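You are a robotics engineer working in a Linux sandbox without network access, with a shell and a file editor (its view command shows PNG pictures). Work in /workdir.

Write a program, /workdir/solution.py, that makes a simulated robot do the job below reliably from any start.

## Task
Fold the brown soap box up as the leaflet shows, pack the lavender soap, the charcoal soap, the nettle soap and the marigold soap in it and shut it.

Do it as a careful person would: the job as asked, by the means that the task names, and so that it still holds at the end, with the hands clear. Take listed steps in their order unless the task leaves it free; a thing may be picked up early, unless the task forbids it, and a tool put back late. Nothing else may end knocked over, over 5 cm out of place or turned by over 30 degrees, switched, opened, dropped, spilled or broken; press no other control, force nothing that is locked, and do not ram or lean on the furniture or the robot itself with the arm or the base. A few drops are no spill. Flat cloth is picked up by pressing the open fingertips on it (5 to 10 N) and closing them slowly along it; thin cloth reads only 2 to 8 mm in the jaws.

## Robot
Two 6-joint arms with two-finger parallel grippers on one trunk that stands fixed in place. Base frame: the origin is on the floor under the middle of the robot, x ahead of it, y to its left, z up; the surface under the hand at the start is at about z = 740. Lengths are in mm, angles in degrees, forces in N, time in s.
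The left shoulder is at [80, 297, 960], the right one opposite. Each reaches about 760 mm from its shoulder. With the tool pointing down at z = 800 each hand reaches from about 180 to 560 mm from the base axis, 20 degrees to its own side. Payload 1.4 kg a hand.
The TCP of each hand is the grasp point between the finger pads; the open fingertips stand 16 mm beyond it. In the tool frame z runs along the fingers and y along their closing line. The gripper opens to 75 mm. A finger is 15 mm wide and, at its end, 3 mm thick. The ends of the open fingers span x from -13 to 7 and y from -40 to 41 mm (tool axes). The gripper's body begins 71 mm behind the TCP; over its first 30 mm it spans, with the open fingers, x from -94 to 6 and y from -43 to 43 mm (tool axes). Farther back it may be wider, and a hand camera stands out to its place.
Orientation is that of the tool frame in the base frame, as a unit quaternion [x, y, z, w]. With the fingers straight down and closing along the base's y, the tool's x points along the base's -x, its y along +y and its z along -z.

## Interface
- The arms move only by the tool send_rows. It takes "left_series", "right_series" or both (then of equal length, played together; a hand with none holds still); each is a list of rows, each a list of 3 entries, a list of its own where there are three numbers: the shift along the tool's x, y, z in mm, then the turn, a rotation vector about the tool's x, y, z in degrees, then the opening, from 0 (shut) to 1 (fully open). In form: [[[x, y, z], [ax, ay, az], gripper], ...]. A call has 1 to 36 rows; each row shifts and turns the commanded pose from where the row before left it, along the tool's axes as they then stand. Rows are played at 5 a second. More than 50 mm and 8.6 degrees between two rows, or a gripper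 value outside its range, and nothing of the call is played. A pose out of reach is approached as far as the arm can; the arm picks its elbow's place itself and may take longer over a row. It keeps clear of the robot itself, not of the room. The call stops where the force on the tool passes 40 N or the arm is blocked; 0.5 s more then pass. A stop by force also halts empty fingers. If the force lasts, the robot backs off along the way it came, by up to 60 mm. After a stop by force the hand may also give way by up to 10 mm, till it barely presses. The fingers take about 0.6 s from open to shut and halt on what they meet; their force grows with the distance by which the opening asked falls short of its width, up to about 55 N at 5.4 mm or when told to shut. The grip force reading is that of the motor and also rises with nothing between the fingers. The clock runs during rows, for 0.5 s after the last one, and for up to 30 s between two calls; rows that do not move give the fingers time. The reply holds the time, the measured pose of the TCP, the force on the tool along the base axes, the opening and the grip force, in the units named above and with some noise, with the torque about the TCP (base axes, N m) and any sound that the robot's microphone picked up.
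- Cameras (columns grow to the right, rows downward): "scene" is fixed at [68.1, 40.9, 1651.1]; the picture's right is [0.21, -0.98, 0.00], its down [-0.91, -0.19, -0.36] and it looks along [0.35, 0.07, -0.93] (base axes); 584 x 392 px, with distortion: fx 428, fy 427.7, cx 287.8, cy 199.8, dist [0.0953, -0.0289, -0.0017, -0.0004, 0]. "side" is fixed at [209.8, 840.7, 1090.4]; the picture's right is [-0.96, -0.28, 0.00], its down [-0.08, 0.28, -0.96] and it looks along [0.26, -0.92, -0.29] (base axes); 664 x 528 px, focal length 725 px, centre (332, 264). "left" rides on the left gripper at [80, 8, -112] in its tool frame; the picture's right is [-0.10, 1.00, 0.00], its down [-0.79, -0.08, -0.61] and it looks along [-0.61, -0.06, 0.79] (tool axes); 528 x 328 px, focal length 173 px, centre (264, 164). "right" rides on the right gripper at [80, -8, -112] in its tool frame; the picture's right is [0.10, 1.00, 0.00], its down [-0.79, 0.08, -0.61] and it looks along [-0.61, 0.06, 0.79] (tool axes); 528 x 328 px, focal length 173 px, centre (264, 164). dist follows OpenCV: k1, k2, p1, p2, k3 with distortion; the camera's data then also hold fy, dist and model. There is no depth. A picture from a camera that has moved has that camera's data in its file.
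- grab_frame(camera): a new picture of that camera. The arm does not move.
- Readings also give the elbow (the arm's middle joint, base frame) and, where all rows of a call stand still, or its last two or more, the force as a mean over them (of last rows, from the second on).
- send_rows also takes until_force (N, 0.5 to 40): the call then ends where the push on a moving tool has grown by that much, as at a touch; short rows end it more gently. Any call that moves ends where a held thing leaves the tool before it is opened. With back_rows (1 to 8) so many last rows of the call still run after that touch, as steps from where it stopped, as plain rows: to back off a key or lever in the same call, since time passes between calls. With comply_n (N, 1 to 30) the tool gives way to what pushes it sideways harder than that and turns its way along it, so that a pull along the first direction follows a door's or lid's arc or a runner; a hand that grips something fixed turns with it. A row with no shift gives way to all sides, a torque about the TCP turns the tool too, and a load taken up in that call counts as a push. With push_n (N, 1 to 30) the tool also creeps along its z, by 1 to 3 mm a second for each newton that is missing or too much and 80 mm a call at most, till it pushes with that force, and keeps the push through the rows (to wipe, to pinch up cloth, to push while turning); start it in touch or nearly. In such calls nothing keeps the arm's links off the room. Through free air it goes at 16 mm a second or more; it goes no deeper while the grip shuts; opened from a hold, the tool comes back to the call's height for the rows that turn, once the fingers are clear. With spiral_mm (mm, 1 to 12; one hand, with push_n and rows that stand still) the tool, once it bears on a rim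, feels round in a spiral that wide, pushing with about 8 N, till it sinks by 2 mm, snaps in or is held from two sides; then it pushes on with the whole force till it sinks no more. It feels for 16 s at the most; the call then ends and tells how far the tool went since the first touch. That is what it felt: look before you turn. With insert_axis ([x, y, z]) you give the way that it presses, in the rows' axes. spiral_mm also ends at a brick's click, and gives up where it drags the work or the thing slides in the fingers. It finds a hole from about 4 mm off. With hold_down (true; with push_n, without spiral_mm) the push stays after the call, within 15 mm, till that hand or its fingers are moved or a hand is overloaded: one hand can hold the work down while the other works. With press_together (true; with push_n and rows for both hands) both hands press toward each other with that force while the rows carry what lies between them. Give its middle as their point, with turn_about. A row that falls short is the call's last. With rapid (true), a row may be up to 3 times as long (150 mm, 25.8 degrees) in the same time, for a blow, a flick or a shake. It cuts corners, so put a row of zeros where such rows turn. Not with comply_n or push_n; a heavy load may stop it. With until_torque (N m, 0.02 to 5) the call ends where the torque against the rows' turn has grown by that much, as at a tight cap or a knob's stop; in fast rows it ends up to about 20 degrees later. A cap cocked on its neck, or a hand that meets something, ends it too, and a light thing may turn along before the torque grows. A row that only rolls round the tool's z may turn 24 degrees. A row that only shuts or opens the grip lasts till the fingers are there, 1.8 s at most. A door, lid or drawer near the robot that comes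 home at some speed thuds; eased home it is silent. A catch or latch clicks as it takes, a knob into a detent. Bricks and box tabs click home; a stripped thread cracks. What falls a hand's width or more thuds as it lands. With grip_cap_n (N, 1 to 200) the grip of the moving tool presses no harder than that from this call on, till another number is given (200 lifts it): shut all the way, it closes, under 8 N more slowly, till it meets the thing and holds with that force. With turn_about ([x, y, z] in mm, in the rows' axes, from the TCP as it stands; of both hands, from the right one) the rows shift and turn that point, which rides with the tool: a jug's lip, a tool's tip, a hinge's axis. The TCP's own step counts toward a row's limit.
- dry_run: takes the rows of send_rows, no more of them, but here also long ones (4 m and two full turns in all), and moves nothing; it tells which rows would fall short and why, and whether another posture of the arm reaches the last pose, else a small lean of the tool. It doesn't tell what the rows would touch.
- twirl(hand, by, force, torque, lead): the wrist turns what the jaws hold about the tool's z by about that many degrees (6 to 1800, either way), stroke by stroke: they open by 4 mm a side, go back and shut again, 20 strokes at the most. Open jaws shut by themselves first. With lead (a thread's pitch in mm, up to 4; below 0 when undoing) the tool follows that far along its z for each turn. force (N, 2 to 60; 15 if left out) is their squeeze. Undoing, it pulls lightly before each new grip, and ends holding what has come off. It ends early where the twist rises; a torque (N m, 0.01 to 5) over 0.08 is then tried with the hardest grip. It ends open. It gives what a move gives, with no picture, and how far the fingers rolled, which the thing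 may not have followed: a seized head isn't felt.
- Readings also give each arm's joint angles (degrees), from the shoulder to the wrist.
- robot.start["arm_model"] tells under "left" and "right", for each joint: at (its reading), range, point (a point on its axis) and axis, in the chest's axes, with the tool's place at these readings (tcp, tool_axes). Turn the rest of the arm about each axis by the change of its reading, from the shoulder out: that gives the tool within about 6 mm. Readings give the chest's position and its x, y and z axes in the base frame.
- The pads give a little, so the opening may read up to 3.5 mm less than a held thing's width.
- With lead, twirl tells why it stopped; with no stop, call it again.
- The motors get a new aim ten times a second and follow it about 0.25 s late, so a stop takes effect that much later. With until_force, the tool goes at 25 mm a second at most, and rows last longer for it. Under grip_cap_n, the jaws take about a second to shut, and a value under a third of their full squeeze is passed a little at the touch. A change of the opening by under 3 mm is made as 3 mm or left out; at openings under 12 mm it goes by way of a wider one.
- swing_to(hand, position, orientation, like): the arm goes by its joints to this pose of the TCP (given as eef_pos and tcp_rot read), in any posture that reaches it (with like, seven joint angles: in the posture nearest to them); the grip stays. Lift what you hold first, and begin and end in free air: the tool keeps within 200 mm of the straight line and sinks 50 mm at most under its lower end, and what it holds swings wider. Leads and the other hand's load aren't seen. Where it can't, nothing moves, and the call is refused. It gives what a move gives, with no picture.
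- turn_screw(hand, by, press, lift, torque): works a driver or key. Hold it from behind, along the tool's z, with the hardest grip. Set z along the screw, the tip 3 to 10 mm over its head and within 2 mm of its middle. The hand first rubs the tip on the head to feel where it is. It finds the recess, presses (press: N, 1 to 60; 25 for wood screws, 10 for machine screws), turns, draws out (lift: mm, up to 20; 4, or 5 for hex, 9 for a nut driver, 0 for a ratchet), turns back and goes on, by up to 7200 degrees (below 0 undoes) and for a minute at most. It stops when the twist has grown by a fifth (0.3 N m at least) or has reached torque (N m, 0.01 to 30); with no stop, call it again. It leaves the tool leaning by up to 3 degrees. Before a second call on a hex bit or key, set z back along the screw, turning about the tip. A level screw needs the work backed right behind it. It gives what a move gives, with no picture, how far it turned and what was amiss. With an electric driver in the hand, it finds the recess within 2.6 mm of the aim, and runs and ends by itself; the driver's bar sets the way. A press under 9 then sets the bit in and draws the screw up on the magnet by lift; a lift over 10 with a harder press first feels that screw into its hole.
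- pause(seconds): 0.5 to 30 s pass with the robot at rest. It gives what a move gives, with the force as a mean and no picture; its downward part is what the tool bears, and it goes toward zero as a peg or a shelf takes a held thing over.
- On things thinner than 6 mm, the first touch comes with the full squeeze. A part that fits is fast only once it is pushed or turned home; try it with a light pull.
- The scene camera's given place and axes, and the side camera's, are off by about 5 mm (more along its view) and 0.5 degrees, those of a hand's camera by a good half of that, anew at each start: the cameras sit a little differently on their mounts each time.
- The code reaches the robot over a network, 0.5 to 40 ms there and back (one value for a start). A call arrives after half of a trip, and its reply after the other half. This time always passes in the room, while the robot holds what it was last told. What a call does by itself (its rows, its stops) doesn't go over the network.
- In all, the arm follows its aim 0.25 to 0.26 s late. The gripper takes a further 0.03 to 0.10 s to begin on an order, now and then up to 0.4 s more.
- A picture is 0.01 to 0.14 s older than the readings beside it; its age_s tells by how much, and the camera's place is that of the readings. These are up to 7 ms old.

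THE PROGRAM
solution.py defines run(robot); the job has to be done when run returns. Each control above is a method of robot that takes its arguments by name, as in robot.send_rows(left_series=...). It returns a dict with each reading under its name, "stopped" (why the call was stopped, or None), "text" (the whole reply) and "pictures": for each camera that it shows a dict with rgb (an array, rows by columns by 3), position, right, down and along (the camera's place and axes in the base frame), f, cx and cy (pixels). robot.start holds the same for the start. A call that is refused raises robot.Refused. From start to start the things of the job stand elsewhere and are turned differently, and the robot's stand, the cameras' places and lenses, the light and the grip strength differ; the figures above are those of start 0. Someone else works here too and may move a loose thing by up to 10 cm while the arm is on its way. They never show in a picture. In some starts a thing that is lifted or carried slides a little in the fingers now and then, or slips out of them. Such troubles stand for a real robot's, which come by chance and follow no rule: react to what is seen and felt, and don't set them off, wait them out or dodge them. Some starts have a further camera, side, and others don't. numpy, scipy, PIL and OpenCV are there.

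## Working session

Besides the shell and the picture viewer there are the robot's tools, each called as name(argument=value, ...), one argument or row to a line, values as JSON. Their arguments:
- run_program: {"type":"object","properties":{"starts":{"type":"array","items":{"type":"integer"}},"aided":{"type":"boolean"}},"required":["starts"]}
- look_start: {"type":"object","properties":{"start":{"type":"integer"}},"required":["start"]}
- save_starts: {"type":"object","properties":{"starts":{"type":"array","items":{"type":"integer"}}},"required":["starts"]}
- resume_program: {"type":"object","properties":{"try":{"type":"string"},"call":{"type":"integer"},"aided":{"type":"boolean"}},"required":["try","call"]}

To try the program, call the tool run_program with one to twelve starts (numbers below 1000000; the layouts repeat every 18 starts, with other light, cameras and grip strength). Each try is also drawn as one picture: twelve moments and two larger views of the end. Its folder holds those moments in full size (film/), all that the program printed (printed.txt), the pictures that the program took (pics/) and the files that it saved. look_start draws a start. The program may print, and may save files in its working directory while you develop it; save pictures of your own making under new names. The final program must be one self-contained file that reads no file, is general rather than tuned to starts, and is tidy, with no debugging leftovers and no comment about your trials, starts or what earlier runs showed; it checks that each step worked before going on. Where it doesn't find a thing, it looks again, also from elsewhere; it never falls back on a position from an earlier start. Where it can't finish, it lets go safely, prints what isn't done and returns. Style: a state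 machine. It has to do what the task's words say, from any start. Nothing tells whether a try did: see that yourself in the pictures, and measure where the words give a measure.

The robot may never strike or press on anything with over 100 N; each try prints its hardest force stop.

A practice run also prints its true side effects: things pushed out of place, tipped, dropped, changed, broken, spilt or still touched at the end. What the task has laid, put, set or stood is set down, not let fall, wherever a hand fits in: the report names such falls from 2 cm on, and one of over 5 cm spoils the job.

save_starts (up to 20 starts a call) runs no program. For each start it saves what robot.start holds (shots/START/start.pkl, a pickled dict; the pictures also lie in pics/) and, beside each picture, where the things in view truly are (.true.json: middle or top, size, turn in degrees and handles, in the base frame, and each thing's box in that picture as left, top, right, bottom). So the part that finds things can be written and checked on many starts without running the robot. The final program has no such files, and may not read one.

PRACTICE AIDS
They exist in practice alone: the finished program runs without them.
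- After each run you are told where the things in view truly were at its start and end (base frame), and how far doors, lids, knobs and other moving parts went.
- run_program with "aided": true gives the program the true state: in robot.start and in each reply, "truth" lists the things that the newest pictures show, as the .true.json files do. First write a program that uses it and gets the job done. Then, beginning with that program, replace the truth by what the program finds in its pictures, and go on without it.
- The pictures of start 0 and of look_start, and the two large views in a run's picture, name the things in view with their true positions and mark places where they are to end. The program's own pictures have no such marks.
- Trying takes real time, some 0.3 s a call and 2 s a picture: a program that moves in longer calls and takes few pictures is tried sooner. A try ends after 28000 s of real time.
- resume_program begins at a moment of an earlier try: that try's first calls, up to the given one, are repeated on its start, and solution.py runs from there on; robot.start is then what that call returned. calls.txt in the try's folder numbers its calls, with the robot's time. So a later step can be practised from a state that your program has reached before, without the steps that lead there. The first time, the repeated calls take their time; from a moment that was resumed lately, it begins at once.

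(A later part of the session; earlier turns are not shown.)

```bash
cd /workdir && cat src/a_geom.py src/b_arm.py src/e_rig.py
```

```text
import copy
import re

import cv2
import numpy as np
from scipy.ndimage import map_coordinates
from scipy.optimize import least_squares
from scipy.spatial.transform import Rotation

TABLE = 740.0
UP = np.array([0.0, 0.0, 1.0])


class Trouble(Exception):
    """A step did not work."""


# ---------------------------------------------------------------- geometry

def vec(*values):
    return np.array(values, float)


def sin(degrees):
    return np.sin(np.radians(degrees))


def cos(degrees):
    return np.cos(np.radians(degrees))


def bearing(x, y):
    return np.degrees(np.arctan2(y, x))


def wrap(degrees, period=360.0):
    return (degrees + period / 2) % period - period / 2


def rot(degrees):
    """The matrix of a rotation vector."""
    return cv2.Rodrigues(np.radians(np.array(degrees, float)))[0]


def unrot(matrix):
    return Rotation.from_matrix(matrix).as_rotvec(degrees=True)


def yaw(degrees):
    return rot([0, 0, degrees])


def orient(heading, pitch=0.0, roll=0.0):
    """Tool pointing down, its slanted side (-x) toward the heading.

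    The fingertips lead along the heading by pitch, and to its left by roll.
    """
    return yaw(heading) @ rot([0, -pitch, 0]) @ rot([roll, 0, 0]) @ np.diag([-1.0, 1.0, -1.0])


UPPER_ARM, FOREARM, WRIST = 264.0, vec(-60, 0, 245), 74.0
HAND = vec(44, 0, 166.3)
JOINT_LOW = vec(-148, -88, 20, -88, 2, -118)
JOINT_HIGH = vec(173, 118, 175, 88, 178, 118)
JOINT_STIFFNESS = vec(78, 78, 78, 11, 11, 11)  # N m per radian


def shoulder(side):
    """side is 1 for the left arm and -1 for the right one."""
    return vec(60, 300 * side, 960)


def chain(side, q):
    """The joints' places and axes, and the tool's rotation."""
    R = yaw(-side * q[0])
    places, axes = [shoulder(side), shoulder(side) + R @ [20, 0, 0]], [-side * UP]
    for angle, link in zip(q[1:4], (UP * UPPER_ARM, FOREARM, UP * WRIST)):
        axes.append(R[:, 1])
        R = R @ rot([0, angle, 0])
        places.append(places[-1] + R @ link)
    axes.append(-side * R[:, 0])
    R = R @ rot([side * (90 - q[4]), 0, 0]) @ yaw(-side * q[5])
    return np.array(places + places[-1:]), np.array(axes + [-side * R[:, 2]]), R


def forward(side, q):
    """Joint angles to the pose of the TCP."""
    places, _, R = chain(side, q)
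    return places[-1] + R @ HAND, R


def lead(side, q, point, force):
    """How far the soft joints' command must lead for a point of the tool to exert a force."""
    places, axes, R = chain(side, q)
    levers = (places[-1] + R @ (HAND + point) - places) / 1000
    return np.degrees((np.cross(levers, force) * axes).sum(1) / JOINT_STIFFNESS)


def inverse(side, p, R):
    """Joint angles for a pose of the TCP; the elbow is straight where it is too far."""
    w = p - R @ HAND - shoulder(side)
    swing = bearing(w[0], w[1])
    Q = yaw(-swing) @ R
    z = Q[:, 2]
    dip = bearing(z[0], -z[2])
    out, up = np.hypot(w[0], w[1]) - 20 - WRIST * cos(dip), w[2] + WRIST * sin(dip)
    a, b = UPPER_ARM, np.linalg.norm(FOREARM)
    c = np.clip(np.hypot(out, up), 30, a + b - 1e-6)
    q2 = 90 - bearing(out, up) - np.degrees(np.arccos((a * a + c * c - b * b) / (2 * a * c)))
    q3 = 180 - np.degrees(np.arccos((a * a + b * b - c * c) / (2 * a * b))) + bearing(FOREARM[2], -FOREARM[0])
    x = vec(-sin(dip), 0, -cos(dip))
    spin = bearing(Q[:, 0] @ x, Q[:, 0] @ np.cross(z, x))
    lean = np.degrees(np.arcsin(np.clip(z[1], -1, 1)))
    return vec(-side * swing, q2, q3, dip + 90 - q2 - q3, 90 + side * lean, -side * spin)


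def slack(q):
    """Degrees left to the nearest joint stop."""
    return min((q - JOINT_LOW).min(), (JOINT_HIGH - q).min())


# ---------------------------------------------------------------- arms

OPENING = 75.0
TIP = 16.0
ELBOW_BEND = 50.0  # with a straighter elbow the force readings are poor
MOST_LEAD = 86.0  # a command that leads the tool by more counts as blocked
SHELF = 148.0  # x of the robot's own front
HAND_HULL = np.array([(0, 41, 16), (0, -41, 16), (6, 62, -60), (6, -62, -60), (-94, 43, -71), (-94, -43, -71),
                      (100, 0, -112)], float)


class Aim:
    """A waypoint: where a point of the tool is to be, how the tool is turned, and what it exerts there."""

    def __init__(self, place, R, gap=None, point=(0, 0, TIP), force=(0, 0, 0)):
        self.place, self.R, self.gap = np.array(place, float), R, gap
        self.point, self.force = np.array(point, float), np.array(force, float)
        self.trim = np.zeros(6)

    @property
    def tcp(self):
        return self.place - self.R @ self.point

    def toward(self, other, t):
        here = self.tcp + self.R @ other.point
        aim = Aim(here + (other.place - here) * t, self.R @ rot(unrot(self.R.T @ other.R) * t), other.gap,
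                  other.point, self.force + (other.force - self.force) * t)
        return aim.trimmed(self.trim + (other.trim - self.trim) * t)

    def trimmed(self, trim):
        """The same waypoint with the joints' commands offset."""
        aim = Aim(self.place, self.R, self.gap, self.point, self.force)
        aim.trim = trim
        return aim

    def shifted(self, by, gap=None, force=(0, 0, 0)):
        return Aim(self.place + by, self.R, gap, self.point, force)


class Arm:
    """One arm. Poses are true ones: the errors of the readings are taken out."""

    def __init__(self, name, reply):
        self.name = name
        self.side = 1 if name == "left" else -1
        self.joint_error = np.zeros(6)
        self.base_error = np.zeros(3)
        self.read(reply)
        self.gap = OPENING
        self.sent = self.motor_pose
        self.trail = []  # the commanded poses of the last call
        self.aim = Aim(*self.pose, point=(0, 0, 0))
        picture = reply["pictures"][name]
        p, R = self.motor_pose
        self.eye = R.T @ (np.array(picture["position"]) - p), R.T @ camera_axes(picture)
        self.eye_shift = np.zeros(3)
        self.eye_turn = np.zeros(3)

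    def read(self, reply):
        self.motor_pose = (np.array(reply[self.name + "_eef_pos"], float),
                           Rotation.from_quat(reply[self.name + "_tcp_rot"]).as_matrix())
        self.width = reply[self.name + "_width"]
        self.force = np.array(reply[self.name + "_force"], float)

    def true(self, motor_pose):
        p, R = forward(self.side, inverse(self.side, *motor_pose) + self.joint_error)
        return p + self.base_error, R

    def joints(self, p, R):
        return inverse(self.side, p - self.base_error, R) - self.joint_error

    @property
    def pose(self):
        return self.true(self.motor_pose)

    def target(self, aim):
        """Joint angles for a waypoint; far from the shoulder the tool leans, as little as will do."""
        out = aim.place - shoulder(self.side)
        axis = np.cross(out, UP) / np.hypot(out[0], out[1])

        def leaning(lean):
            R = rot(axis * lean) @ aim.R
            q = self.joints(aim.place - R @ aim.point, R)
            return q, q[3] < JOINT_HIGH[3] - 7 and q[2] > ELBOW_BEND

        low = next((lean for lean in range(0, 70, 4) if leaning(lean)[1]), 70) - 4
        if low < 0:
            return leaning(0)[0]
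        for step in (2, 1, 0.5, 0.25, 0.125):
            low += step * (not leaning(low + step)[1])
        return leaning(low + 0.125)[0]

    def command(self, aim):
        q = self.target(aim)
        if not aim.force.any():
            return q + aim.trim
        ahead = lead(self.side, q, aim.point, aim.force)
        far = np.linalg.norm(forward(self.side, q + ahead)[0] - forward(self.side, q)[0])
        return q + ahead * min(1.0, MOST_LEAD / far) + aim.trim

    def point(self, on_tool):
        p, R = self.pose
        return p + R @ on_tool

    def corrected(self, limit):
        """The trim that takes up what the arm lags behind its aim, worth a push of limit N at the most."""
        aim = self.aim
        trim = aim.trim + self.target(aim) - inverse(self.side, *self.motor_pose)
        return trim * min(1.0, limit / (np.abs(trim / vec(0.4, 0.4, 0.3, 1.3, 1.0, 0.5)).max() + 1e-9))

    def miss(self):
        return np.linalg.norm(self.point(self.aim.point) - self.aim.place)

    def clear(self, q):
        """Whether the hand keeps off the robot's own front with these joint angles."""
        p, R = forward(self.side, q)
        hull = p + HAND_HULL @ R.T
        return ((hull[:, 0] > SHELF + 27) | (hull[:, 2] > 852)).all()

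    def stride(self, joints, step, turn):
        """The number of rows that a run of joint angles needs."""
        poses = [forward(self.side, q) for q in joints]
        load = max(max(np.linalg.norm(b[0] - a[0]) / step, np.linalg.norm(unrot(a[1].T @ b[1])) / turn)
                   for a, b in zip(poses, poses[1:]))
        return max(1, int(np.ceil(load * (len(poses) - 1))))

    def rows(self, way, step=40.0, turn=8.0):
        """Rows along straight lines through the waypoints."""
        rows, gap = [], self.gap
        for aim in way:
            gap = gap if aim.gap is None else aim.gap
            count = self.stride([self.command(self.aim.toward(aim, t)) for t in np.linspace(0, 1, 5)], step, turn)
            rows += [(self.command(self.aim.toward(aim, t)), gap) for t in np.arange(1, count + 1) / count]
            self.aim = aim
        return rows

    def swing_rows(self, way):
        """Rows through the waypoints that move the joints evenly, for free air."""
        rows, q, gap = [], inverse(self.side, *self.sent), self.gap
        for aim in way:
            gap = gap if aim.gap is None else aim.gap
            end = np.clip(self.command(aim), JOINT_LOW + 1, JOINT_HIGH - 1)
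            count = self.stride(np.linspace(q, end, 7), 45, 8)
            rows += [(joints, gap) for joints in np.linspace(q, end, count + 1)[1:]]
            q, self.aim = end, aim
        return rows

    def series(self, rows):
        """The rows as send_rows takes them; the arm notes them as sent."""
        series, self.trail = [], []
        for q, self.gap in rows:
            p, R = forward(self.side, np.clip(q, JOINT_LOW + 0.5, JOINT_HIGH - 0.5))
            p0, R0 = self.sent
            shift, spin = R0.T @ (p - p0), unrot(R0.T @ R)
            shift *= min(1.0, 49.5 / (np.linalg.norm(shift) + 1e-9))
            spin *= min(1.0, 8.5 / (np.linalg.norm(spin) + 1e-9))
            series.append([shift.tolist(), spin.tolist(), float(np.clip(self.gap / OPENING, 0, 1))])
            self.sent = p0 + R0 @ shift, R0 @ rot(spin)
            self.trail.append(self.sent)
        return series

    def camera(self, picture):
        """True place and axes of the hand camera for one of its pictures."""
        R = camera_axes(picture) @ self.eye[1].T
        p, R = self.true((np.array(picture["position"]) - R @ self.eye[0], R))
        return p + R @ (self.eye[0] + self.eye_shift), R @ rot(self.eye_turn) @ self.eye[1]



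# ---------------------------------------------------------------- the robot

class Rig:
    """Both arms, the cameras and what is known about the table."""

    def __init__(self, robot):
        self.robot = robot
        self.left, self.right = self.arms = [Arm(name, robot.start) for name in ("left", "right")]
        self.reply = robot.start
        self.clicks = 0
        self.laden = None  # the arm that holds a soap
        self.box = None
        self.unsure = {}  # the folds that have been worked on since the last look, with their ranges
        self.scene = None  # where the fixed camera truly is
        self.table = None  # a map of where nothing but the blank and the soaps lies
        self.edge = None  # x of the table's near edge
        self.room = None  # the range of x that the flat blank may take up
        self.lane = None  # y of the line that the box is worked on
        self.soaps = {}
        self.tried = {}

    def other(self, arm):
        return self.right if arm is self.left else self.left

    def nearer(self, y):
        return self.left if y > 0 else self.right

    def tries(self, step):
        """How often a step has been begun before."""
        self.tried[step] = self.tried.get(step, -1) + 1
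        return self.tried[step]

    def take(self, reply):
        self.reply = reply
        self.clicks += sum(line.count("click") for line in reply["text"].split("\n") if line.startswith("heard"))
        for arm in self.arms:
            arm.read(reply)

    def send(self, series, options):
        """One call. If it ends only since card sprang out of the fingers or the wrist lagged, it gives that row."""
        self.take(self.robot.send_rows(**{arm.name + "_series": rows for arm, rows in series.items()}, **options))
        stopped, short = self.reply["stopped"], re.search(r"out of reach.*?row (\d+)", self.reply["text"])
        for arm in self.arms:
            if stopped:
                arm.sent = arm.motor_pose
            elif short and arm in series:
                arm.sent = arm.trail[min(int(short[1]), len(arm.trail)) - 1]
        if stopped and "left the tool" in stopped and not self.laden:
            return int(re.search(r"\d+", stopped)[0])
        if short and not stopped and re.search(r"short by [0-2] mm and [0-6] degree", self.reply["text"]):
            return int(short[1])
        if stopped or short:
            raise Trouble(stopped or "a pose is out of reach")
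        return 0

    def allows(self, arm, *way):
        """Whether the robot finds that the arm can swing through the waypoints from where it is."""
        ghost = copy.copy(arm)
        series = ghost.series(ghost.swing_rows(way)[:36])
        return "every row is in reach" in self.robot.dry_run(**{arm.name + "_series": series})["text"]

    def play(self, plans, again=3, **options):
        """Plays rows for one arm or both; it is trouble if they do not all run."""
        count = max(len(rows) for rows in plans.values())
        plans = {arm: rows + rows[-1:] * (count - len(rows)) for arm, rows in plans.items()}
        for first in range(0, count, 36):
            row = self.send({arm: arm.series(rows[first:first + 36]) for arm, rows in plans.items()}, options)
            if row and not again:
                raise Trouble("the move keeps being cut short")
            if row:
                left = {arm: plans[arm][first + row - 1:] if arm in plans else arm.rows([arm.aim]) for arm in self.arms}
                return self.play({arm: rows[:1] * 2 + rows for arm, rows in left.items()}, again - 1, **options)

    def move(self, arm, *way, step=20.0, turn=8.0, **options):
        self.play({arm: arm.rows(way, step, turn)}, **options)

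    def together(self, way, step=20.0):
        """Moves both arms through the waypoints that way(arm) gives."""
        self.play({arm: arm.rows(way(arm), step) for arm in self.arms})

    def trace(self, ways, limit, step=15.0):
        """Goes through waypoints one call each, leaning on the soft joints by up to limit N."""
        for aims in zip(*ways.values()):
            self.play({arm: arm.rows([aim.trimmed(arm.corrected(limit))], step) for arm, aim in zip(ways, aims)})

    def settle(self, *arms, within=2.0):
        """Takes up what the arms fall short of their aims in free air."""
        for _ in range(3):
            ways = {arm: [arm.aim] for arm in arms if arm.miss() > within}
            if ways:
                self.trace(ways, 4.0)

    def grip(self, gap, *arms, **options):
        """Opens or shuts the fingers and waits for them."""
        for arm in arms:
            arm.gap, arm.trail = gap, [arm.sent]
        if self.send(dict.fromkeys(arms, [[[0, 0, 0], [0, 0, 0], gap / OPENING]] * 2), options):
            self.play({arm: arm.rows([arm.aim]) * 3 for arm in self.arms})

    def pinch(self, *arms, **options):
        """Shuts the fingers on card."""
        self.grip(0, *arms, **options)
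        if not all(0.7 < arm.width < 14 for arm in arms):
            raise Trouble("no card between the fingers")

    def swing(self, ways):
        self.play({arm: arm.swing_rows(way) for arm, way in ways.items()})

    def rest(self, seconds=0.5):
        self.take(self.robot.pause(seconds=seconds))

    def lift(self, *arms, height=130.0):
        """Eases off, rises straight up over the walls, and goes on up away from the other hand."""
        def way(arm):
            z = arm.aim.place[2] - TABLE
            rises = (0, 0), (0, 10), (0, max(20, 58 - z)), (35 * arm.side, max(30, height - z))
            return [arm.aim.shifted(vec(0, aside, rise)) for aside, rise in rises]

        self.play({arm: arm.rows(way(arm), 25) for arm in arms})

    def aside(self, arm):
        return Aim((290, 330 * arm.side, 915), orient(0, 10), OPENING)

    def park(self, *arms):
        self.swing({arm: [self.aside(arm)] for arm in arms or self.arms})

    def nudge(self, steps, gaps, **options):
        """Shifts hands in the base frame from wherever their commands are, whatever comes of it."""
        series = {arm.name + "_series": [[(arm.motor_pose[1].T @ step).tolist(), [0, 0, 0], gaps[arm] / OPENING]
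                                         for step in steps[arm]] for arm in steps}
        self.take(self.robot.send_rows(**series, **options))

    def relax(self):
        """Takes the commands back to where the hands are, so that they lean on nothing."""
        rows = {arm: arm.swing_rows([Aim(*arm.pose, point=(0, 0, 0))]) for arm in self.arms}
        try:
            self.play(rows, again=0)
        except Trouble:
            self.rest()

    def let_go(self):
        """From wherever the hands are: opens them, gets them up and brings their commands back in step."""
        def height(arm):
            return arm.point(vec(0, 0, TIP))[2] - TABLE

        self.relax()
        arm, self.laden = self.laden, None
        if arm and arm.width > 20:
            self.nudge({arm: [-5 * UP] * int(np.clip(height(arm) / 5 - 1, 1, 30))}, {arm: 0}, until_force=7)
        gaps = {arm: min(OPENING, arm.width + 14 * (arm.width > 0.7)) for arm in self.arms}
        self.nudge(dict.fromkeys(self.arms, [0 * UP] * 2), gaps, grip_cap_n=200)
        for attempt in range(10):
            low = sorted((arm for arm in self.arms if height(arm) < 120), key=height, reverse=True)
            if not low:
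                break
            movers = low[attempt // 3 % len(low):][:1] if attempt % 3 == 0 or attempt == 1 else self.arms
            gaps.update({arm: OPENING for arm in movers if attempt and gaps[arm] > 1})
            self.nudge({arm: [vec(0, arm.side * (2 if height(arm) < 48 else 12), 14 * (height(arm) < 170))] * 4
                        for arm in movers}, gaps)
        else:
            raise Trouble("a hand does not come free")
        for arm in sorted(self.arms, key=lambda arm: -arm.side * arm.pose[0][1]):
            aim = self.aside(arm)
            p, R = forward(arm.side, arm.command(aim))
            self.take(self.robot.swing_to(hand=arm.name, position=p.tolist(),
                                          orientation=Rotation.from_matrix(R).as_quat().tolist()))
            if self.reply["stopped"]:
                raise Trouble(self.reply["stopped"])
            arm.sent, arm.aim, arm.gap = (p, R), aim, gaps[arm]

    def picture(self, name):
        return self.robot.grab_frame(camera=name)["pictures"][name]

    def look(self, arm):
        picture = self.picture(arm.name)
        return View(picture, arm.camera(picture))

    def overview(self):
        return View(self.picture("scene"), self.scene)

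    def on_box(self, place, heading=0.0, pitch=0.0, roll=0.0, gap=None, point=(0, 0, TIP), force=(0, 0, 0)):
        """A waypoint given in the box frame."""
        box = self.box
        return Aim(box.at(place), orient(box.heading + heading, pitch, roll), gap, point, yaw(box.heading) @ force)

    def on_panel(self, name, folds, place, R, gap=None, force=(0, 0, 0)):
        """A waypoint given on a panel as it lies in the flat blank, with the box folded so."""
        turn, shift = self.box.frames(folds)[name]
        return Aim(turn @ place + shift, turn @ R, gap, force=yaw(self.box.heading) @ force)

    def fingertip(self, arm):
        """Where the middle between the fingertips is in the box frame."""
        return self.box.local(arm.point(vec(0, 0, TIP)))

    def lookout(self, arm):
        box = self.box
        place = np.clip(box.x, 320, 430), np.clip(box.y, -90, 90) + 125 * arm.side, TABLE + 140
        return Aim(place, orient(-85 * arm.side, 28), OPENING)

    def inspect(self):
        """Looks at the box from both sides and learns its place and folds anew."""
        for _ in range(2):
            before = self.box.pose
            self.swing({arm: [self.lookout(arm)] for arm in self.arms})
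            self.rest()
            views = [self.look(arm) for arm in self.arms]
            self.park()
            track(self.box, views + [self.overview()], self.unsure)
            if np.linalg.norm(self.box.pose - before) < 60:
                break
        self.unsure = {}
```

```bash
cd /workdir && cat src/h_soap.py src/i_shut.py
```

```text
# ---------------------------------------------------------------- carrying the soaps

SLOTS = [(36, 43), (36, -43), (-24, 43), (-24, -43)]  # u and v; the soaps lie crosswise
GRASP, CARRY = 13.0, 54.0  # the fingertips under a held soap's top, and its underside over the table on its way
HOVER = 75.0  # from so far above its grasp the hand looks at a soap


def grasp(soap, turn, pitch, height=0.0, gap=None, force=(0, 0, 0)):
    return Aim(soap.at((0, 0, soap.size[2] - GRASP + height)), orient(soap.heading + turn, pitch), gap, force=force)


def cramped(free, soap, turn):
    """Whether an open finger would come down on something beside a soap that lies on the table."""
    fingers = Soap(soap.name, soap.x, soap.y, soap.heading + turn, size=(16, 80, 0))
    return not soap.floor and (raster([fingers.outline()]) & ~free).sum() > 2


def handy(arm, soap, turn, pitch):
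    """Whether the hand gets round the soap so, clear of the joints' stops and of the robot's own front."""
    for height in (0, CARRY):
        aim = grasp(soap, turn, pitch, height)
        q = arm.joints(aim.tcp, aim.R)
        if slack(q) < 7.5 or q[2] < ELBOW_BEND + 1 or not arm.clear(q):
            return False
    return True


def plan_carry(rig, soap, goals, turns):
    """The handiest arm, goal, turns of the hand against the soap at both ends, and pitch; or None."""
    plans, free = [], vacant(rig, soap)
    turns = [(turn, awkward) for turn, awkward in turns if not cramped(free, soap, turn)]
    for arm in rig.arms:
        far = np.hypot(*(vec(soap.x, soap.y) - shoulder(arm.side)[:2])) / 10
        plans += [(far + awkward + pitch, arm, turn, pitch) for turn, awkward in turns
                  for pitch in (0, 6, 12, 18, 24, 30, 36, 41, 45) if handy(arm, soap, turn, pitch)]
    best = np.inf, None
    for cost, arm, turn, pitch in sorted(plans, key=lambda plan: plan[0]):
        ends = ((cost + 7 * rank, goal, turn + flip) for rank, goal in enumerate(goals) for flip in (0, 180))
        end = next((end for end in ends if end[0] < best[0] and handy(arm, *end[1:], pitch)), None)
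        if end and rig.allows(arm, grasp(soap, turn, pitch, HOVER + 8, OPENING), grasp(soap, turn, pitch)):
            best = end[0], (arm, end[1], turn, end[2], pitch)
    return best[1]


def pick_soap(rig, arm, soap, turn, pitch):
    """Takes the soap from just above it."""
    lengthwise = abs(sin(turn)) > 0.7
    width = soap.size[0] if lengthwise else soap.size[1]
    span = width if lengthwise else width / abs(cos(turn))
    rig.move(arm, grasp(soap, turn, pitch, 28, min(OPENING, span + (10 if soap.floor else 23))))
    rig.settle(arm, within=1.2)
    rig.trace({arm: [grasp(soap, turn, pitch, 12), grasp(soap, turn, pitch)]}, 4)
    if arm.point(vec(0, 0, TIP))[2] > arm.aim.place[2] + 7:
        raise Trouble("a finger landed on the %s soap" % soap.name)
    rig.grip(0, arm, grip_cap_n=25)
    if not width - 5 < arm.width < span + 3.5:
        raise Trouble("the %s soap is not in the fingers" % soap.name)
    rig.laden = arm
    rig.move(arm, grasp(soap, turn, pitch, CARRY, 0))


def bring_soap(rig, arm, start, goal, turn, pitch):
    """Carries the held soap round the lid and lowers it; tells whether it came down all the way."""
    box, way = rig.box, [grasp(goal, turn, pitch, CARRY)]
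    (u0, v0, _), (u1, v1, _) = (box.local((soap.x, soap.y, 0)) for soap in (start, goal))
    if max(u0, u1) > 60 and min(abs(v0), abs(v1)) < 100:
        beside = box.at((min(u0, u1), 185 * np.sign(max(v0, v1, key=abs)), way[0].place[2] - TABLE))
        way.insert(0, Aim(beside, arm.aim.toward(way[0], 0.6).R))
    rig.move(arm, *way, step=25)
    rig.settle(arm, within=1.2)
    rig.trace({arm: [grasp(goal, turn, pitch, 30), grasp(goal, turn, pitch, 14),
                     grasp(goal, turn, pitch, force=-2 * UP)]}, 3)
    return arm.point(vec(0, 0, TIP))[2] < arm.aim.place[2] + 9


def carry_soap(rig, soap, plan):
    """Looks at the soap from just above and, if it still lies as it was seen, moves it as planned."""
    arm, goal, turn, last, pitch = plan
    rig.swing({arm: [grasp(soap, turn, pitch, HOVER, OPENING)]})
    rig.rest()
    seen = fit_soap(rig, rig.look(arm), soap)
    if seen and seen.size == ON_EDGE and (goal.floor or not seen.floor):
        rig.park(arm)
        return put_aside(rig, seen) if seen.floor else shove_soap(rig, seen)
    if not seen or np.hypot(seen.x - soap.x, seen.y - soap.y) > 22 or abs(seen.heading - soap.heading) > 14:
        return rig.park(arm)
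    goal.size = seen.size
    pick_soap(rig, arm, seen, turn, pitch)
    if not bring_soap(rig, arm, seen, goal, last, pitch):
        rig.move(arm, grasp(goal, last, pitch, CARRY))
        bring_soap(rig, arm, goal, seen, turn, pitch)
    rig.laden = None
    rig.grip(min(OPENING, arm.width + 9), arm, grip_cap_n=200)
    rig.lift(arm, height=110)
    rig.park(arm)


def shove_soap(rig, soap):
    """With the shut fingertips, tips a soap on edge over, or draws a flat one a little toward a handier place."""
    arm, free = rig.nearer(soap.y), vacant(rig, soap)
    facing = bearing(*(vec(soap.x, soap.y) - shoulder(arm.side)[:2]))
    if soap.size == ON_EDGE:
        angles, stroke = (90, -90), ((-30, 38, 0), (16, 38, 0))
    else:
        angles, stroke = range(0, 360, 15), ((10, 24, 0), (10, 24, 6), (80, 24, 6))

    def cost(way):
        ends = [soap.outline(6) + ahead * way for ahead in (35, 70)]
        return 3 * (raster(ends) & ~free).sum() + np.hypot(*(ends[1].mean(0)[:2] - (400, 220 * arm.side)))

    way = min((yaw(soap.heading + angle)[:, 0] for angle in angles), key=cost)
    for turn in (0, 60, -60, 90, -90):
        aims = [Aim(soap.at((0, 0, z)) + ahead * way, orient(facing + turn), 0, force=force * (0.6 * way - UP))
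                for ahead, z, force in stroke]
        above = aims[0].shifted(50 * UP, 0)
        if rig.allows(arm, above, *aims):
            rig.swing({arm: [above]})
            rig.settle(arm)
            rig.move(arm, *aims, step=10)
            rig.lift(arm)
            return rig.park(arm)
    raise Trouble("the %s soap cannot be reached" % soap.name)


def put_aside(rig, soap):
    """Takes a soap in whatever way it can be had and sets it down lengthwise on a free, handy spot."""
    sides = (False,) if "front" in rig.box.fixed else (False, True)
    goals = [Soap(soap.name, x, y, 0.0) for across in sides for x, y in free_spots(rig, soap, rig.lane, across)[:320:16]]
    turns = [(turn + flip, awkward) for flip in (0, 180)
             for turn, awkward in ((0, 0), (15, 20), (-15, 20), (90, 28), (28, 40), (-28, 40))]
    plan = plan_carry(rig, soap, goals, turns)
    if plan:
        carry_soap(rig, soap, plan)
    else:
        shove_soap(rig, soap)


def slot(rig, name, u, v):
    return Soap(name, *rig.box.at((u, v, 0))[:2], rig.box.heading + 90, CARD)


def is_packed(rig, soap):
    """Whether the soap lies flat in a slot, clear of the wings and the flap that are to come down."""
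    corners = rig.box.local(soap.outline())
    return (soap.size == FLAT and corners[:, 0].min() > -59 and abs(corners[:, 1]).max() < 83.5
            and any((abs(corners.mean(0)[:2] - place) < (8, 9)).all() for place in SLOTS)
            and abs(wrap(soap.heading - rig.box.heading - 90, 180)) < 12)


def pack_soap(rig, soap):
    """Puts the soap in a free slot, or first somewhere handier."""
    others = raster([other.outline() for other in rig.soaps.values() if other is not soap])
    slots = [slot(rig, soap.name, *place) for place in SLOTS]
    free = [goal for goal in slots if not (others & raster([goal.outline(-4)])).any()]
    side = np.sign(rig.box.local((soap.x, soap.y, 0))[1])
    free.sort(key=lambda goal: np.sign(rig.box.local((goal.x, goal.y, 0))[1]) != side)
    plan = plan_carry(rig, soap, free, [(0, 0), (180, 0)])
    if plan:
        carry_soap(rig, soap, plan)
    else:
        put_aside(rig, soap)


# ---------------------------------------------------------------- shutting the lid

FLAP_LENGTH = BLANK[:, 0].max() - FLAP_U
LID_LOOSE = {"back": (20, 95), "lid": (0, 100), "flap": (-20, 110), "left wing": (20, 110), "right wing": (20, 110)}


def from_side(side, slant):
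    """The tool's rotation, on the flat blank, that pinches a panel of the lid from beside it."""
    return rot([0, 90, 0]) @ orient(-90 * side, slant)


def scoop(rig, arm, rise, radius, v, behind=-2, slant=60):
    """The open fingers astride the lid's side edge, the lid standing at rise degrees."""
    R = yaw(rig.box.heading) @ rot([0, np.interp(rise, (60, 88), (14, 0)), 0]) @ orient(-90 * arm.side, slant)
    return Aim(rig.box.at((END_U + radius * cos(rise) - behind, arm.side * v, radius * sin(rise))), R, OPENING)


def fold_flap(rig):
    """One hand holds the front wall; the other stands the lid up and turns the tuck flap over."""
    arm = rig.nearer(rig.box.y)
    s, holder, R = arm.side, rig.other(arm), from_side(arm.side, 60)
    rig.unsure = {"back": (10, 95), "lid": (-10, 70), "flap": (-10, 110)}

    def on_wall(z, gap=None, force=0):
        return rig.on_box((3.4 - END_U, -60 * s, z), 90 * s, 20, 0, gap, force=(0, 0, -force))

    def aim(back, lid, flap, gap=None, out=0):
        return rig.on_panel("flap", {"back": back, "lid": lid, "flap": flap},
                            vec(FLAP_U + 11, 42 * s, CARD / 2) - out * R[:, 2], R, gap)

    rig.swing({holder: [on_wall(80, 30)]})
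    rig.move(holder, on_wall(24))
    rig.settle(holder)
    rig.pinch(holder)
    rig.move(holder, on_wall(24, 0, 10))
    rise = lid_rise(rig.box) + 4
    rig.swing({arm: [scoop(rig, arm, rise, 110, 170).shifted(50 * UP, OPENING)]})
    rig.move(arm, *[scoop(rig, arm, *way) for way in ((rise, 110, 160), (rise, 110, 101), (65, 115, 98, 15),
                                                     (88, 135, 90, 32), (88, 185, 70, 32), (88, 188, 42, 32))])
    rig.settle(arm)
    rig.move(arm, aim(80, 8, 0, 8).trimmed(arm.aim.trim), step=8)
    rig.pinch(arm)
    for way in ((65, 10, 35), (50, 10, 75), (38, 8, 110), (32, 8, 124)):
        rig.move(arm, aim(*way))
    rig.move(arm, aim(36, 7, 90), aim(40, 6, 62), turn=4)
    rig.grip(24, arm)
    rig.move(arm, aim(40, 6, 62, 24, 110))
    rig.move(holder, on_wall(24))
    rig.grip(30, holder)
    rig.box.folds.update({"back": 40, "lid": 4, "flap": 60})
    rig.lift(arm, holder)


def fold_wing(rig, arm):
    """One hand bears on a soap; the other pinches a wing, creases the lid by it if need be, and turns it in."""
    s, holder, name, R = arm.side, rig.other(arm), arm.name + " wing", from_side(arm.side, 68)
    rise, lid = lid_rise(rig.box) + 4, rig.box.folds["lid"] + 2
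    rig.unsure = {"back": (10, 95), "lid": (-10, 70), "flap": (20, 100), name: (-10, 110)}

    def on_soap(z, force=0):
        return rig.on_box((-24, -48 * s, z), 30 * s, 26, 31 * s, 0, force=(0, 0, -force))

    def aim(back, lid, wing=0, gap=None, out=0, force=0):
        return rig.on_panel(name, {"back": back, "lid": lid, name: wing}, vec(182, 93 * s, CARD / 2) - out * R[:, 2], R,
                            gap, force * vec(sin(back), 0, -cos(back)))

    rig.swing({holder: [on_soap(90)], arm: [scoop(rig, arm, rise, 108, 170).shifted(40 * UP, OPENING)]})
    rig.move(holder, on_soap(29), on_soap(27, 20), step=15)
    rig.move(arm, *[scoop(rig, arm, *way) for way in ((rise, 108, 160), (rise, 108, 101), (70, 108, 96, 30, 68))])
    rig.settle(arm)
    rig.move(arm, aim(74 - lid, lid, 0, 8).trimmed(arm.aim.trim), step=8)
    rig.settle(arm)
    rig.pinch(arm)
    if lid < 22:
        for back, lid, force in ((70, 22, 3), (58, 38, 4), (50, 50, 4), (46, 57, 3), (47, 30, 0)):
            rig.move(arm, aim(back, lid, force=force))
    for angles in ((20, 40, 60), (80, 100, 114), (95, 75, 55)):
        rig.move(arm, *[aim(74 - lid, lid, wing) for wing in angles])
    rig.move(arm, aim(42, lid, 55))
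    rig.grip(20, arm)
    rig.move(arm, aim(42, lid, 55, 20, 60))
    rig.box.folds.update({"back": 42, "lid": lid, name: 55})
    rig.lift(holder)
    rig.park()


def lower_lid(rig):
    """The backs of both hands' fingers lay the wings in and carry the lid down by them, to between the side walls."""
    folds = dict(rig.box.folds)
    back, lid, low = folds["back"], folds["lid"], 76 + 3 * min(rig.tries("lower"), 1)
    rig.unsure = LID_LOOSE

    def aim(arm, back, lid, wing=None, squeeze=0, off=0, lead=0):
        s, name = arm.side, arm.name + " wing"
        place = rig.on_panel(name, {"back": back, "lid": lid, name: wing or folds[name]}, vec(222, 104 * s, -3 - off),
                             np.eye(3)).place
        force = -lead * sin(back + lid), -s * squeeze, lead * cos(back + lid)
        pitch, roll = (np.interp(back + lid, (70, 130), ends) for ends in ((24, 0), (20, 14)))
        return rig.on_box(rig.box.local(place), 0, pitch, -roll * s, 0, (0, 0, TIP - 6), force)

    rig.swing({arm: [aim(arm, back, lid, off=22).shifted(vec(0, 30 * arm.side, 20), 0)] for arm in rig.arms})
    rig.together(lambda arm: [aim(arm, back, lid, off=13)], 15)
    rig.settle(*rig.arms)
    ways = [(back + 2, lid + 1, 75, 2, 1), (back + 4, lid + 2, 92, 4.5), (55, max(30, lid), 94, 5.5),
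            (68, 40, 94, 6.5, 0, 0.5), (80, 50, 94, 7.5, 0, 0.7), (85, 60, 93, 8, 0, 1), (86, low - 6, 93, 8, 0, 1),
            (86, low, 93, 8, 0, 1)]
    rig.trace({arm: [aim(arm, *way) for way in ways] for arm in rig.arms}, 3)
    rig.together(lambda arm: [aim(arm, 86, low, 90, 3, 0, 0.5), aim(arm, 86, low, 90, off=4)], 8)
    rig.together(lambda arm: [aim(arm, 86, low, 90, off=25)], 12)
    rig.box.folds.update({"back": 86, "lid": 70, "left wing": 87, "right wing": 87})
    rig.lift(*rig.arms)


def lid_slope(box):
    return 180 - box.folds["back"] - box.folds["lid"]


def on_flap(box, radius=FLAP_LENGTH):
    """u and z of the tuck flap, so far from its crease."""
    turn, shift = box.frames()["flap"]
    return box.local(turn @ vec(FLAP_U + radius, 0, CARD / 2) + shift)[::2]


def at_flap(rig, arm, u, z, lean, push=0, up=0):
    """The shut fingertips at the front of the box, leaning so as to reach in under the lid."""
    for less in range(0, 31, 3):
        aim = rig.on_box((u, 22 * arm.side, z), -90 * arm.side, 24, (lean - less) * arm.side, 0, force=(push, 0, up))
        if arm.clear(arm.command(aim)):
            break
    return aim


def lift_lid(rig):
    """Raises a lid that has come down too far with its flap outside, by a fingertip under the flap's edge."""
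    arm = rig.nearer(rig.box.y)
    (edge, height), top = on_flap(rig.box), 61 + 3 * min(rig.tries("lift"), 2)
    rig.unsure = LID_LOOSE
    rig.swing({arm: [at_flap(rig, arm, edge - 13, height + 55, 12)]})
    rig.move(arm, at_flap(rig, arm, edge - 13, height - 14, 12), step=15)
    rig.settle(arm)
    ways = (-82, height - 14, 32, 1.5), (-80, max(48, height - 10), 32, 1.5, 2), (-78, top, 32, 1, 1)
    rig.move(arm, *[at_flap(rig, arm, *way) for way in ways], step=8)
    rig.move(arm, at_flap(rig, arm, -100, top, 12), step=15)
    rig.box.folds["lid"] = 70
    rig.lift(arm)


def on_lid(rig, arm, radius, slope, force=0, pull=0, up=0):
    """The shut fingertips on the lid, so far from its hinge."""
    place = END_U + 8 - radius * cos(slope), 22 * arm.side, 44.5 + radius * sin(slope) + up
    return rig.on_box(place, 0, 6, -28 * arm.side, 0, force=(-pull, 0, -force))


def enter_box(rig, arm, holder):
    """While the holder bears on the lid's hinge, a fingertip turns the flap in and goes down behind the front wall."""
    slope, crease = lid_slope(rig.box), on_flap(rig.box, 0)
    first = rig.box.folds["flap"] - slope
    last = max(first + 15, np.degrees(np.arccos(np.clip((crease[0] + 54) / FLAP_LENGTH, 0, 0.5))))

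    def at_edge(share, push=0, off=0):
        droop = first + share * (last - first)
        (u, z), lean = crease - FLAP_LENGTH * vec(cos(droop), sin(droop)), np.interp(droop, (35, 75), (5, 25))
        return at_flap(rig, arm, u - (25 - lean) / 5 - off, max(z - 10, 55), lean, push, push / 5)

    rig.swing({holder: [on_lid(rig, holder, 27, slope, up=55)]})
    rig.move(holder, on_lid(rig, holder, 27, slope, up=8))
    rig.swing({arm: [at_edge(0, off=12).shifted(50 * UP, 0)]})
    rig.move(arm, at_edge(0, off=12), step=15)
    rig.settle(arm, holder, within=1.5)
    for share in (0, 0.3, 0.55, 0.8, 1, 1):
        rig.play({holder: holder.rows([on_lid(rig, holder, 27, slope, 4 + 5 * share, 2 + 3 * share)], 6),
                  arm: arm.rows([at_edge(share, 1 + 3.5 * share).trimmed(arm.corrected(3))], 10)})
    for u in (-54, -47):
        rig.trace({arm: [at_flap(rig, arm, u, 54, 25, 4)]}, 3, 8)
        for z in (45, 39, 35):
            rig.move(arm, at_flap(rig, arm, u, z, 25, 4, -2), step=6)
            if rig.fingertip(arm)[2] > z + 7.5:
                break
        if rig.fingertip(arm)[2] < 42:
            return True
    return False


def tuck_flap(rig):
    """Presses the lid down so that its flap slides into the box along a finger of the other hand."""
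    arm = rig.nearer(rig.box.y)
    holder, slope = rig.other(arm), lid_slope(rig.box)
    rig.unsure = LID_LOOSE

    def slope_now():
        u, _, z = rig.fingertip(holder)
        return bearing(END_U + 8 - u, z - 44.5)

    tucked = enter_box(rig, arm, holder)
    if tucked:
        rig.move(arm, at_flap(rig, arm, -58, 35, 25, 1.5, -1.5))
        rig.move(holder, holder.aim.shifted(0 * UP), holder.aim.shifted(14 * UP), on_lid(rig, holder, 80, slope, up=12))
        for force in (3, 6, 9, 12, 15):
            rig.move(holder, on_lid(rig, holder, 80, 9, force), step=6)
            if slope_now() < 9:
                break
        tucked = slope_now() < 12.5
        rig.move(holder, on_lid(rig, holder, 80, slope_now(), 6 * tucked))
        rig.move(arm, at_flap(rig, arm, -59, 38, 25), step=15)
    rig.move(arm, at_flap(rig, arm, -68, 55, 25), at_flap(rig, arm, -90, 72, 15), step=12)
    if tucked:
        rig.move(holder, on_lid(rig, holder, 80, 0, 5), step=6)
        rig.box.folds.update({"back": 89, "lid": 90, "flap": 90})
    rig.lift(arm, holder)


def is_covered(rig):
    """Whether only card is to be seen from above where the soaps lie."""
    view = rig.overview()
    top = rig.box.at([(u, v, 42) for u in range(-50, 61, 5) for v in range(-75, 76, 5)])
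    return (sample(view.cardness(), view.project(top)) > 0).mean() > 0.7


def press_lid(rig):
    """Presses the lid's front down level with the walls."""
    arm = rig.nearer(rig.box.y)
    rig.unsure = {"lid": (60, 100)}

    def aim(z, force=0):
        return rig.on_box((-45, 0, z), -45 * arm.side, 10, 0, 0, force=(0, 0, -force))

    rig.swing({arm: [aim(110)]})
    rig.move(arm, aim(70))
    rig.settle(arm)
    for force in (0, 2, 4, 6, 9):
        rig.move(arm, aim(44, force), step=8)
        if rig.fingertip(arm)[2] < 45:
            break
    rig.lift(arm)
```

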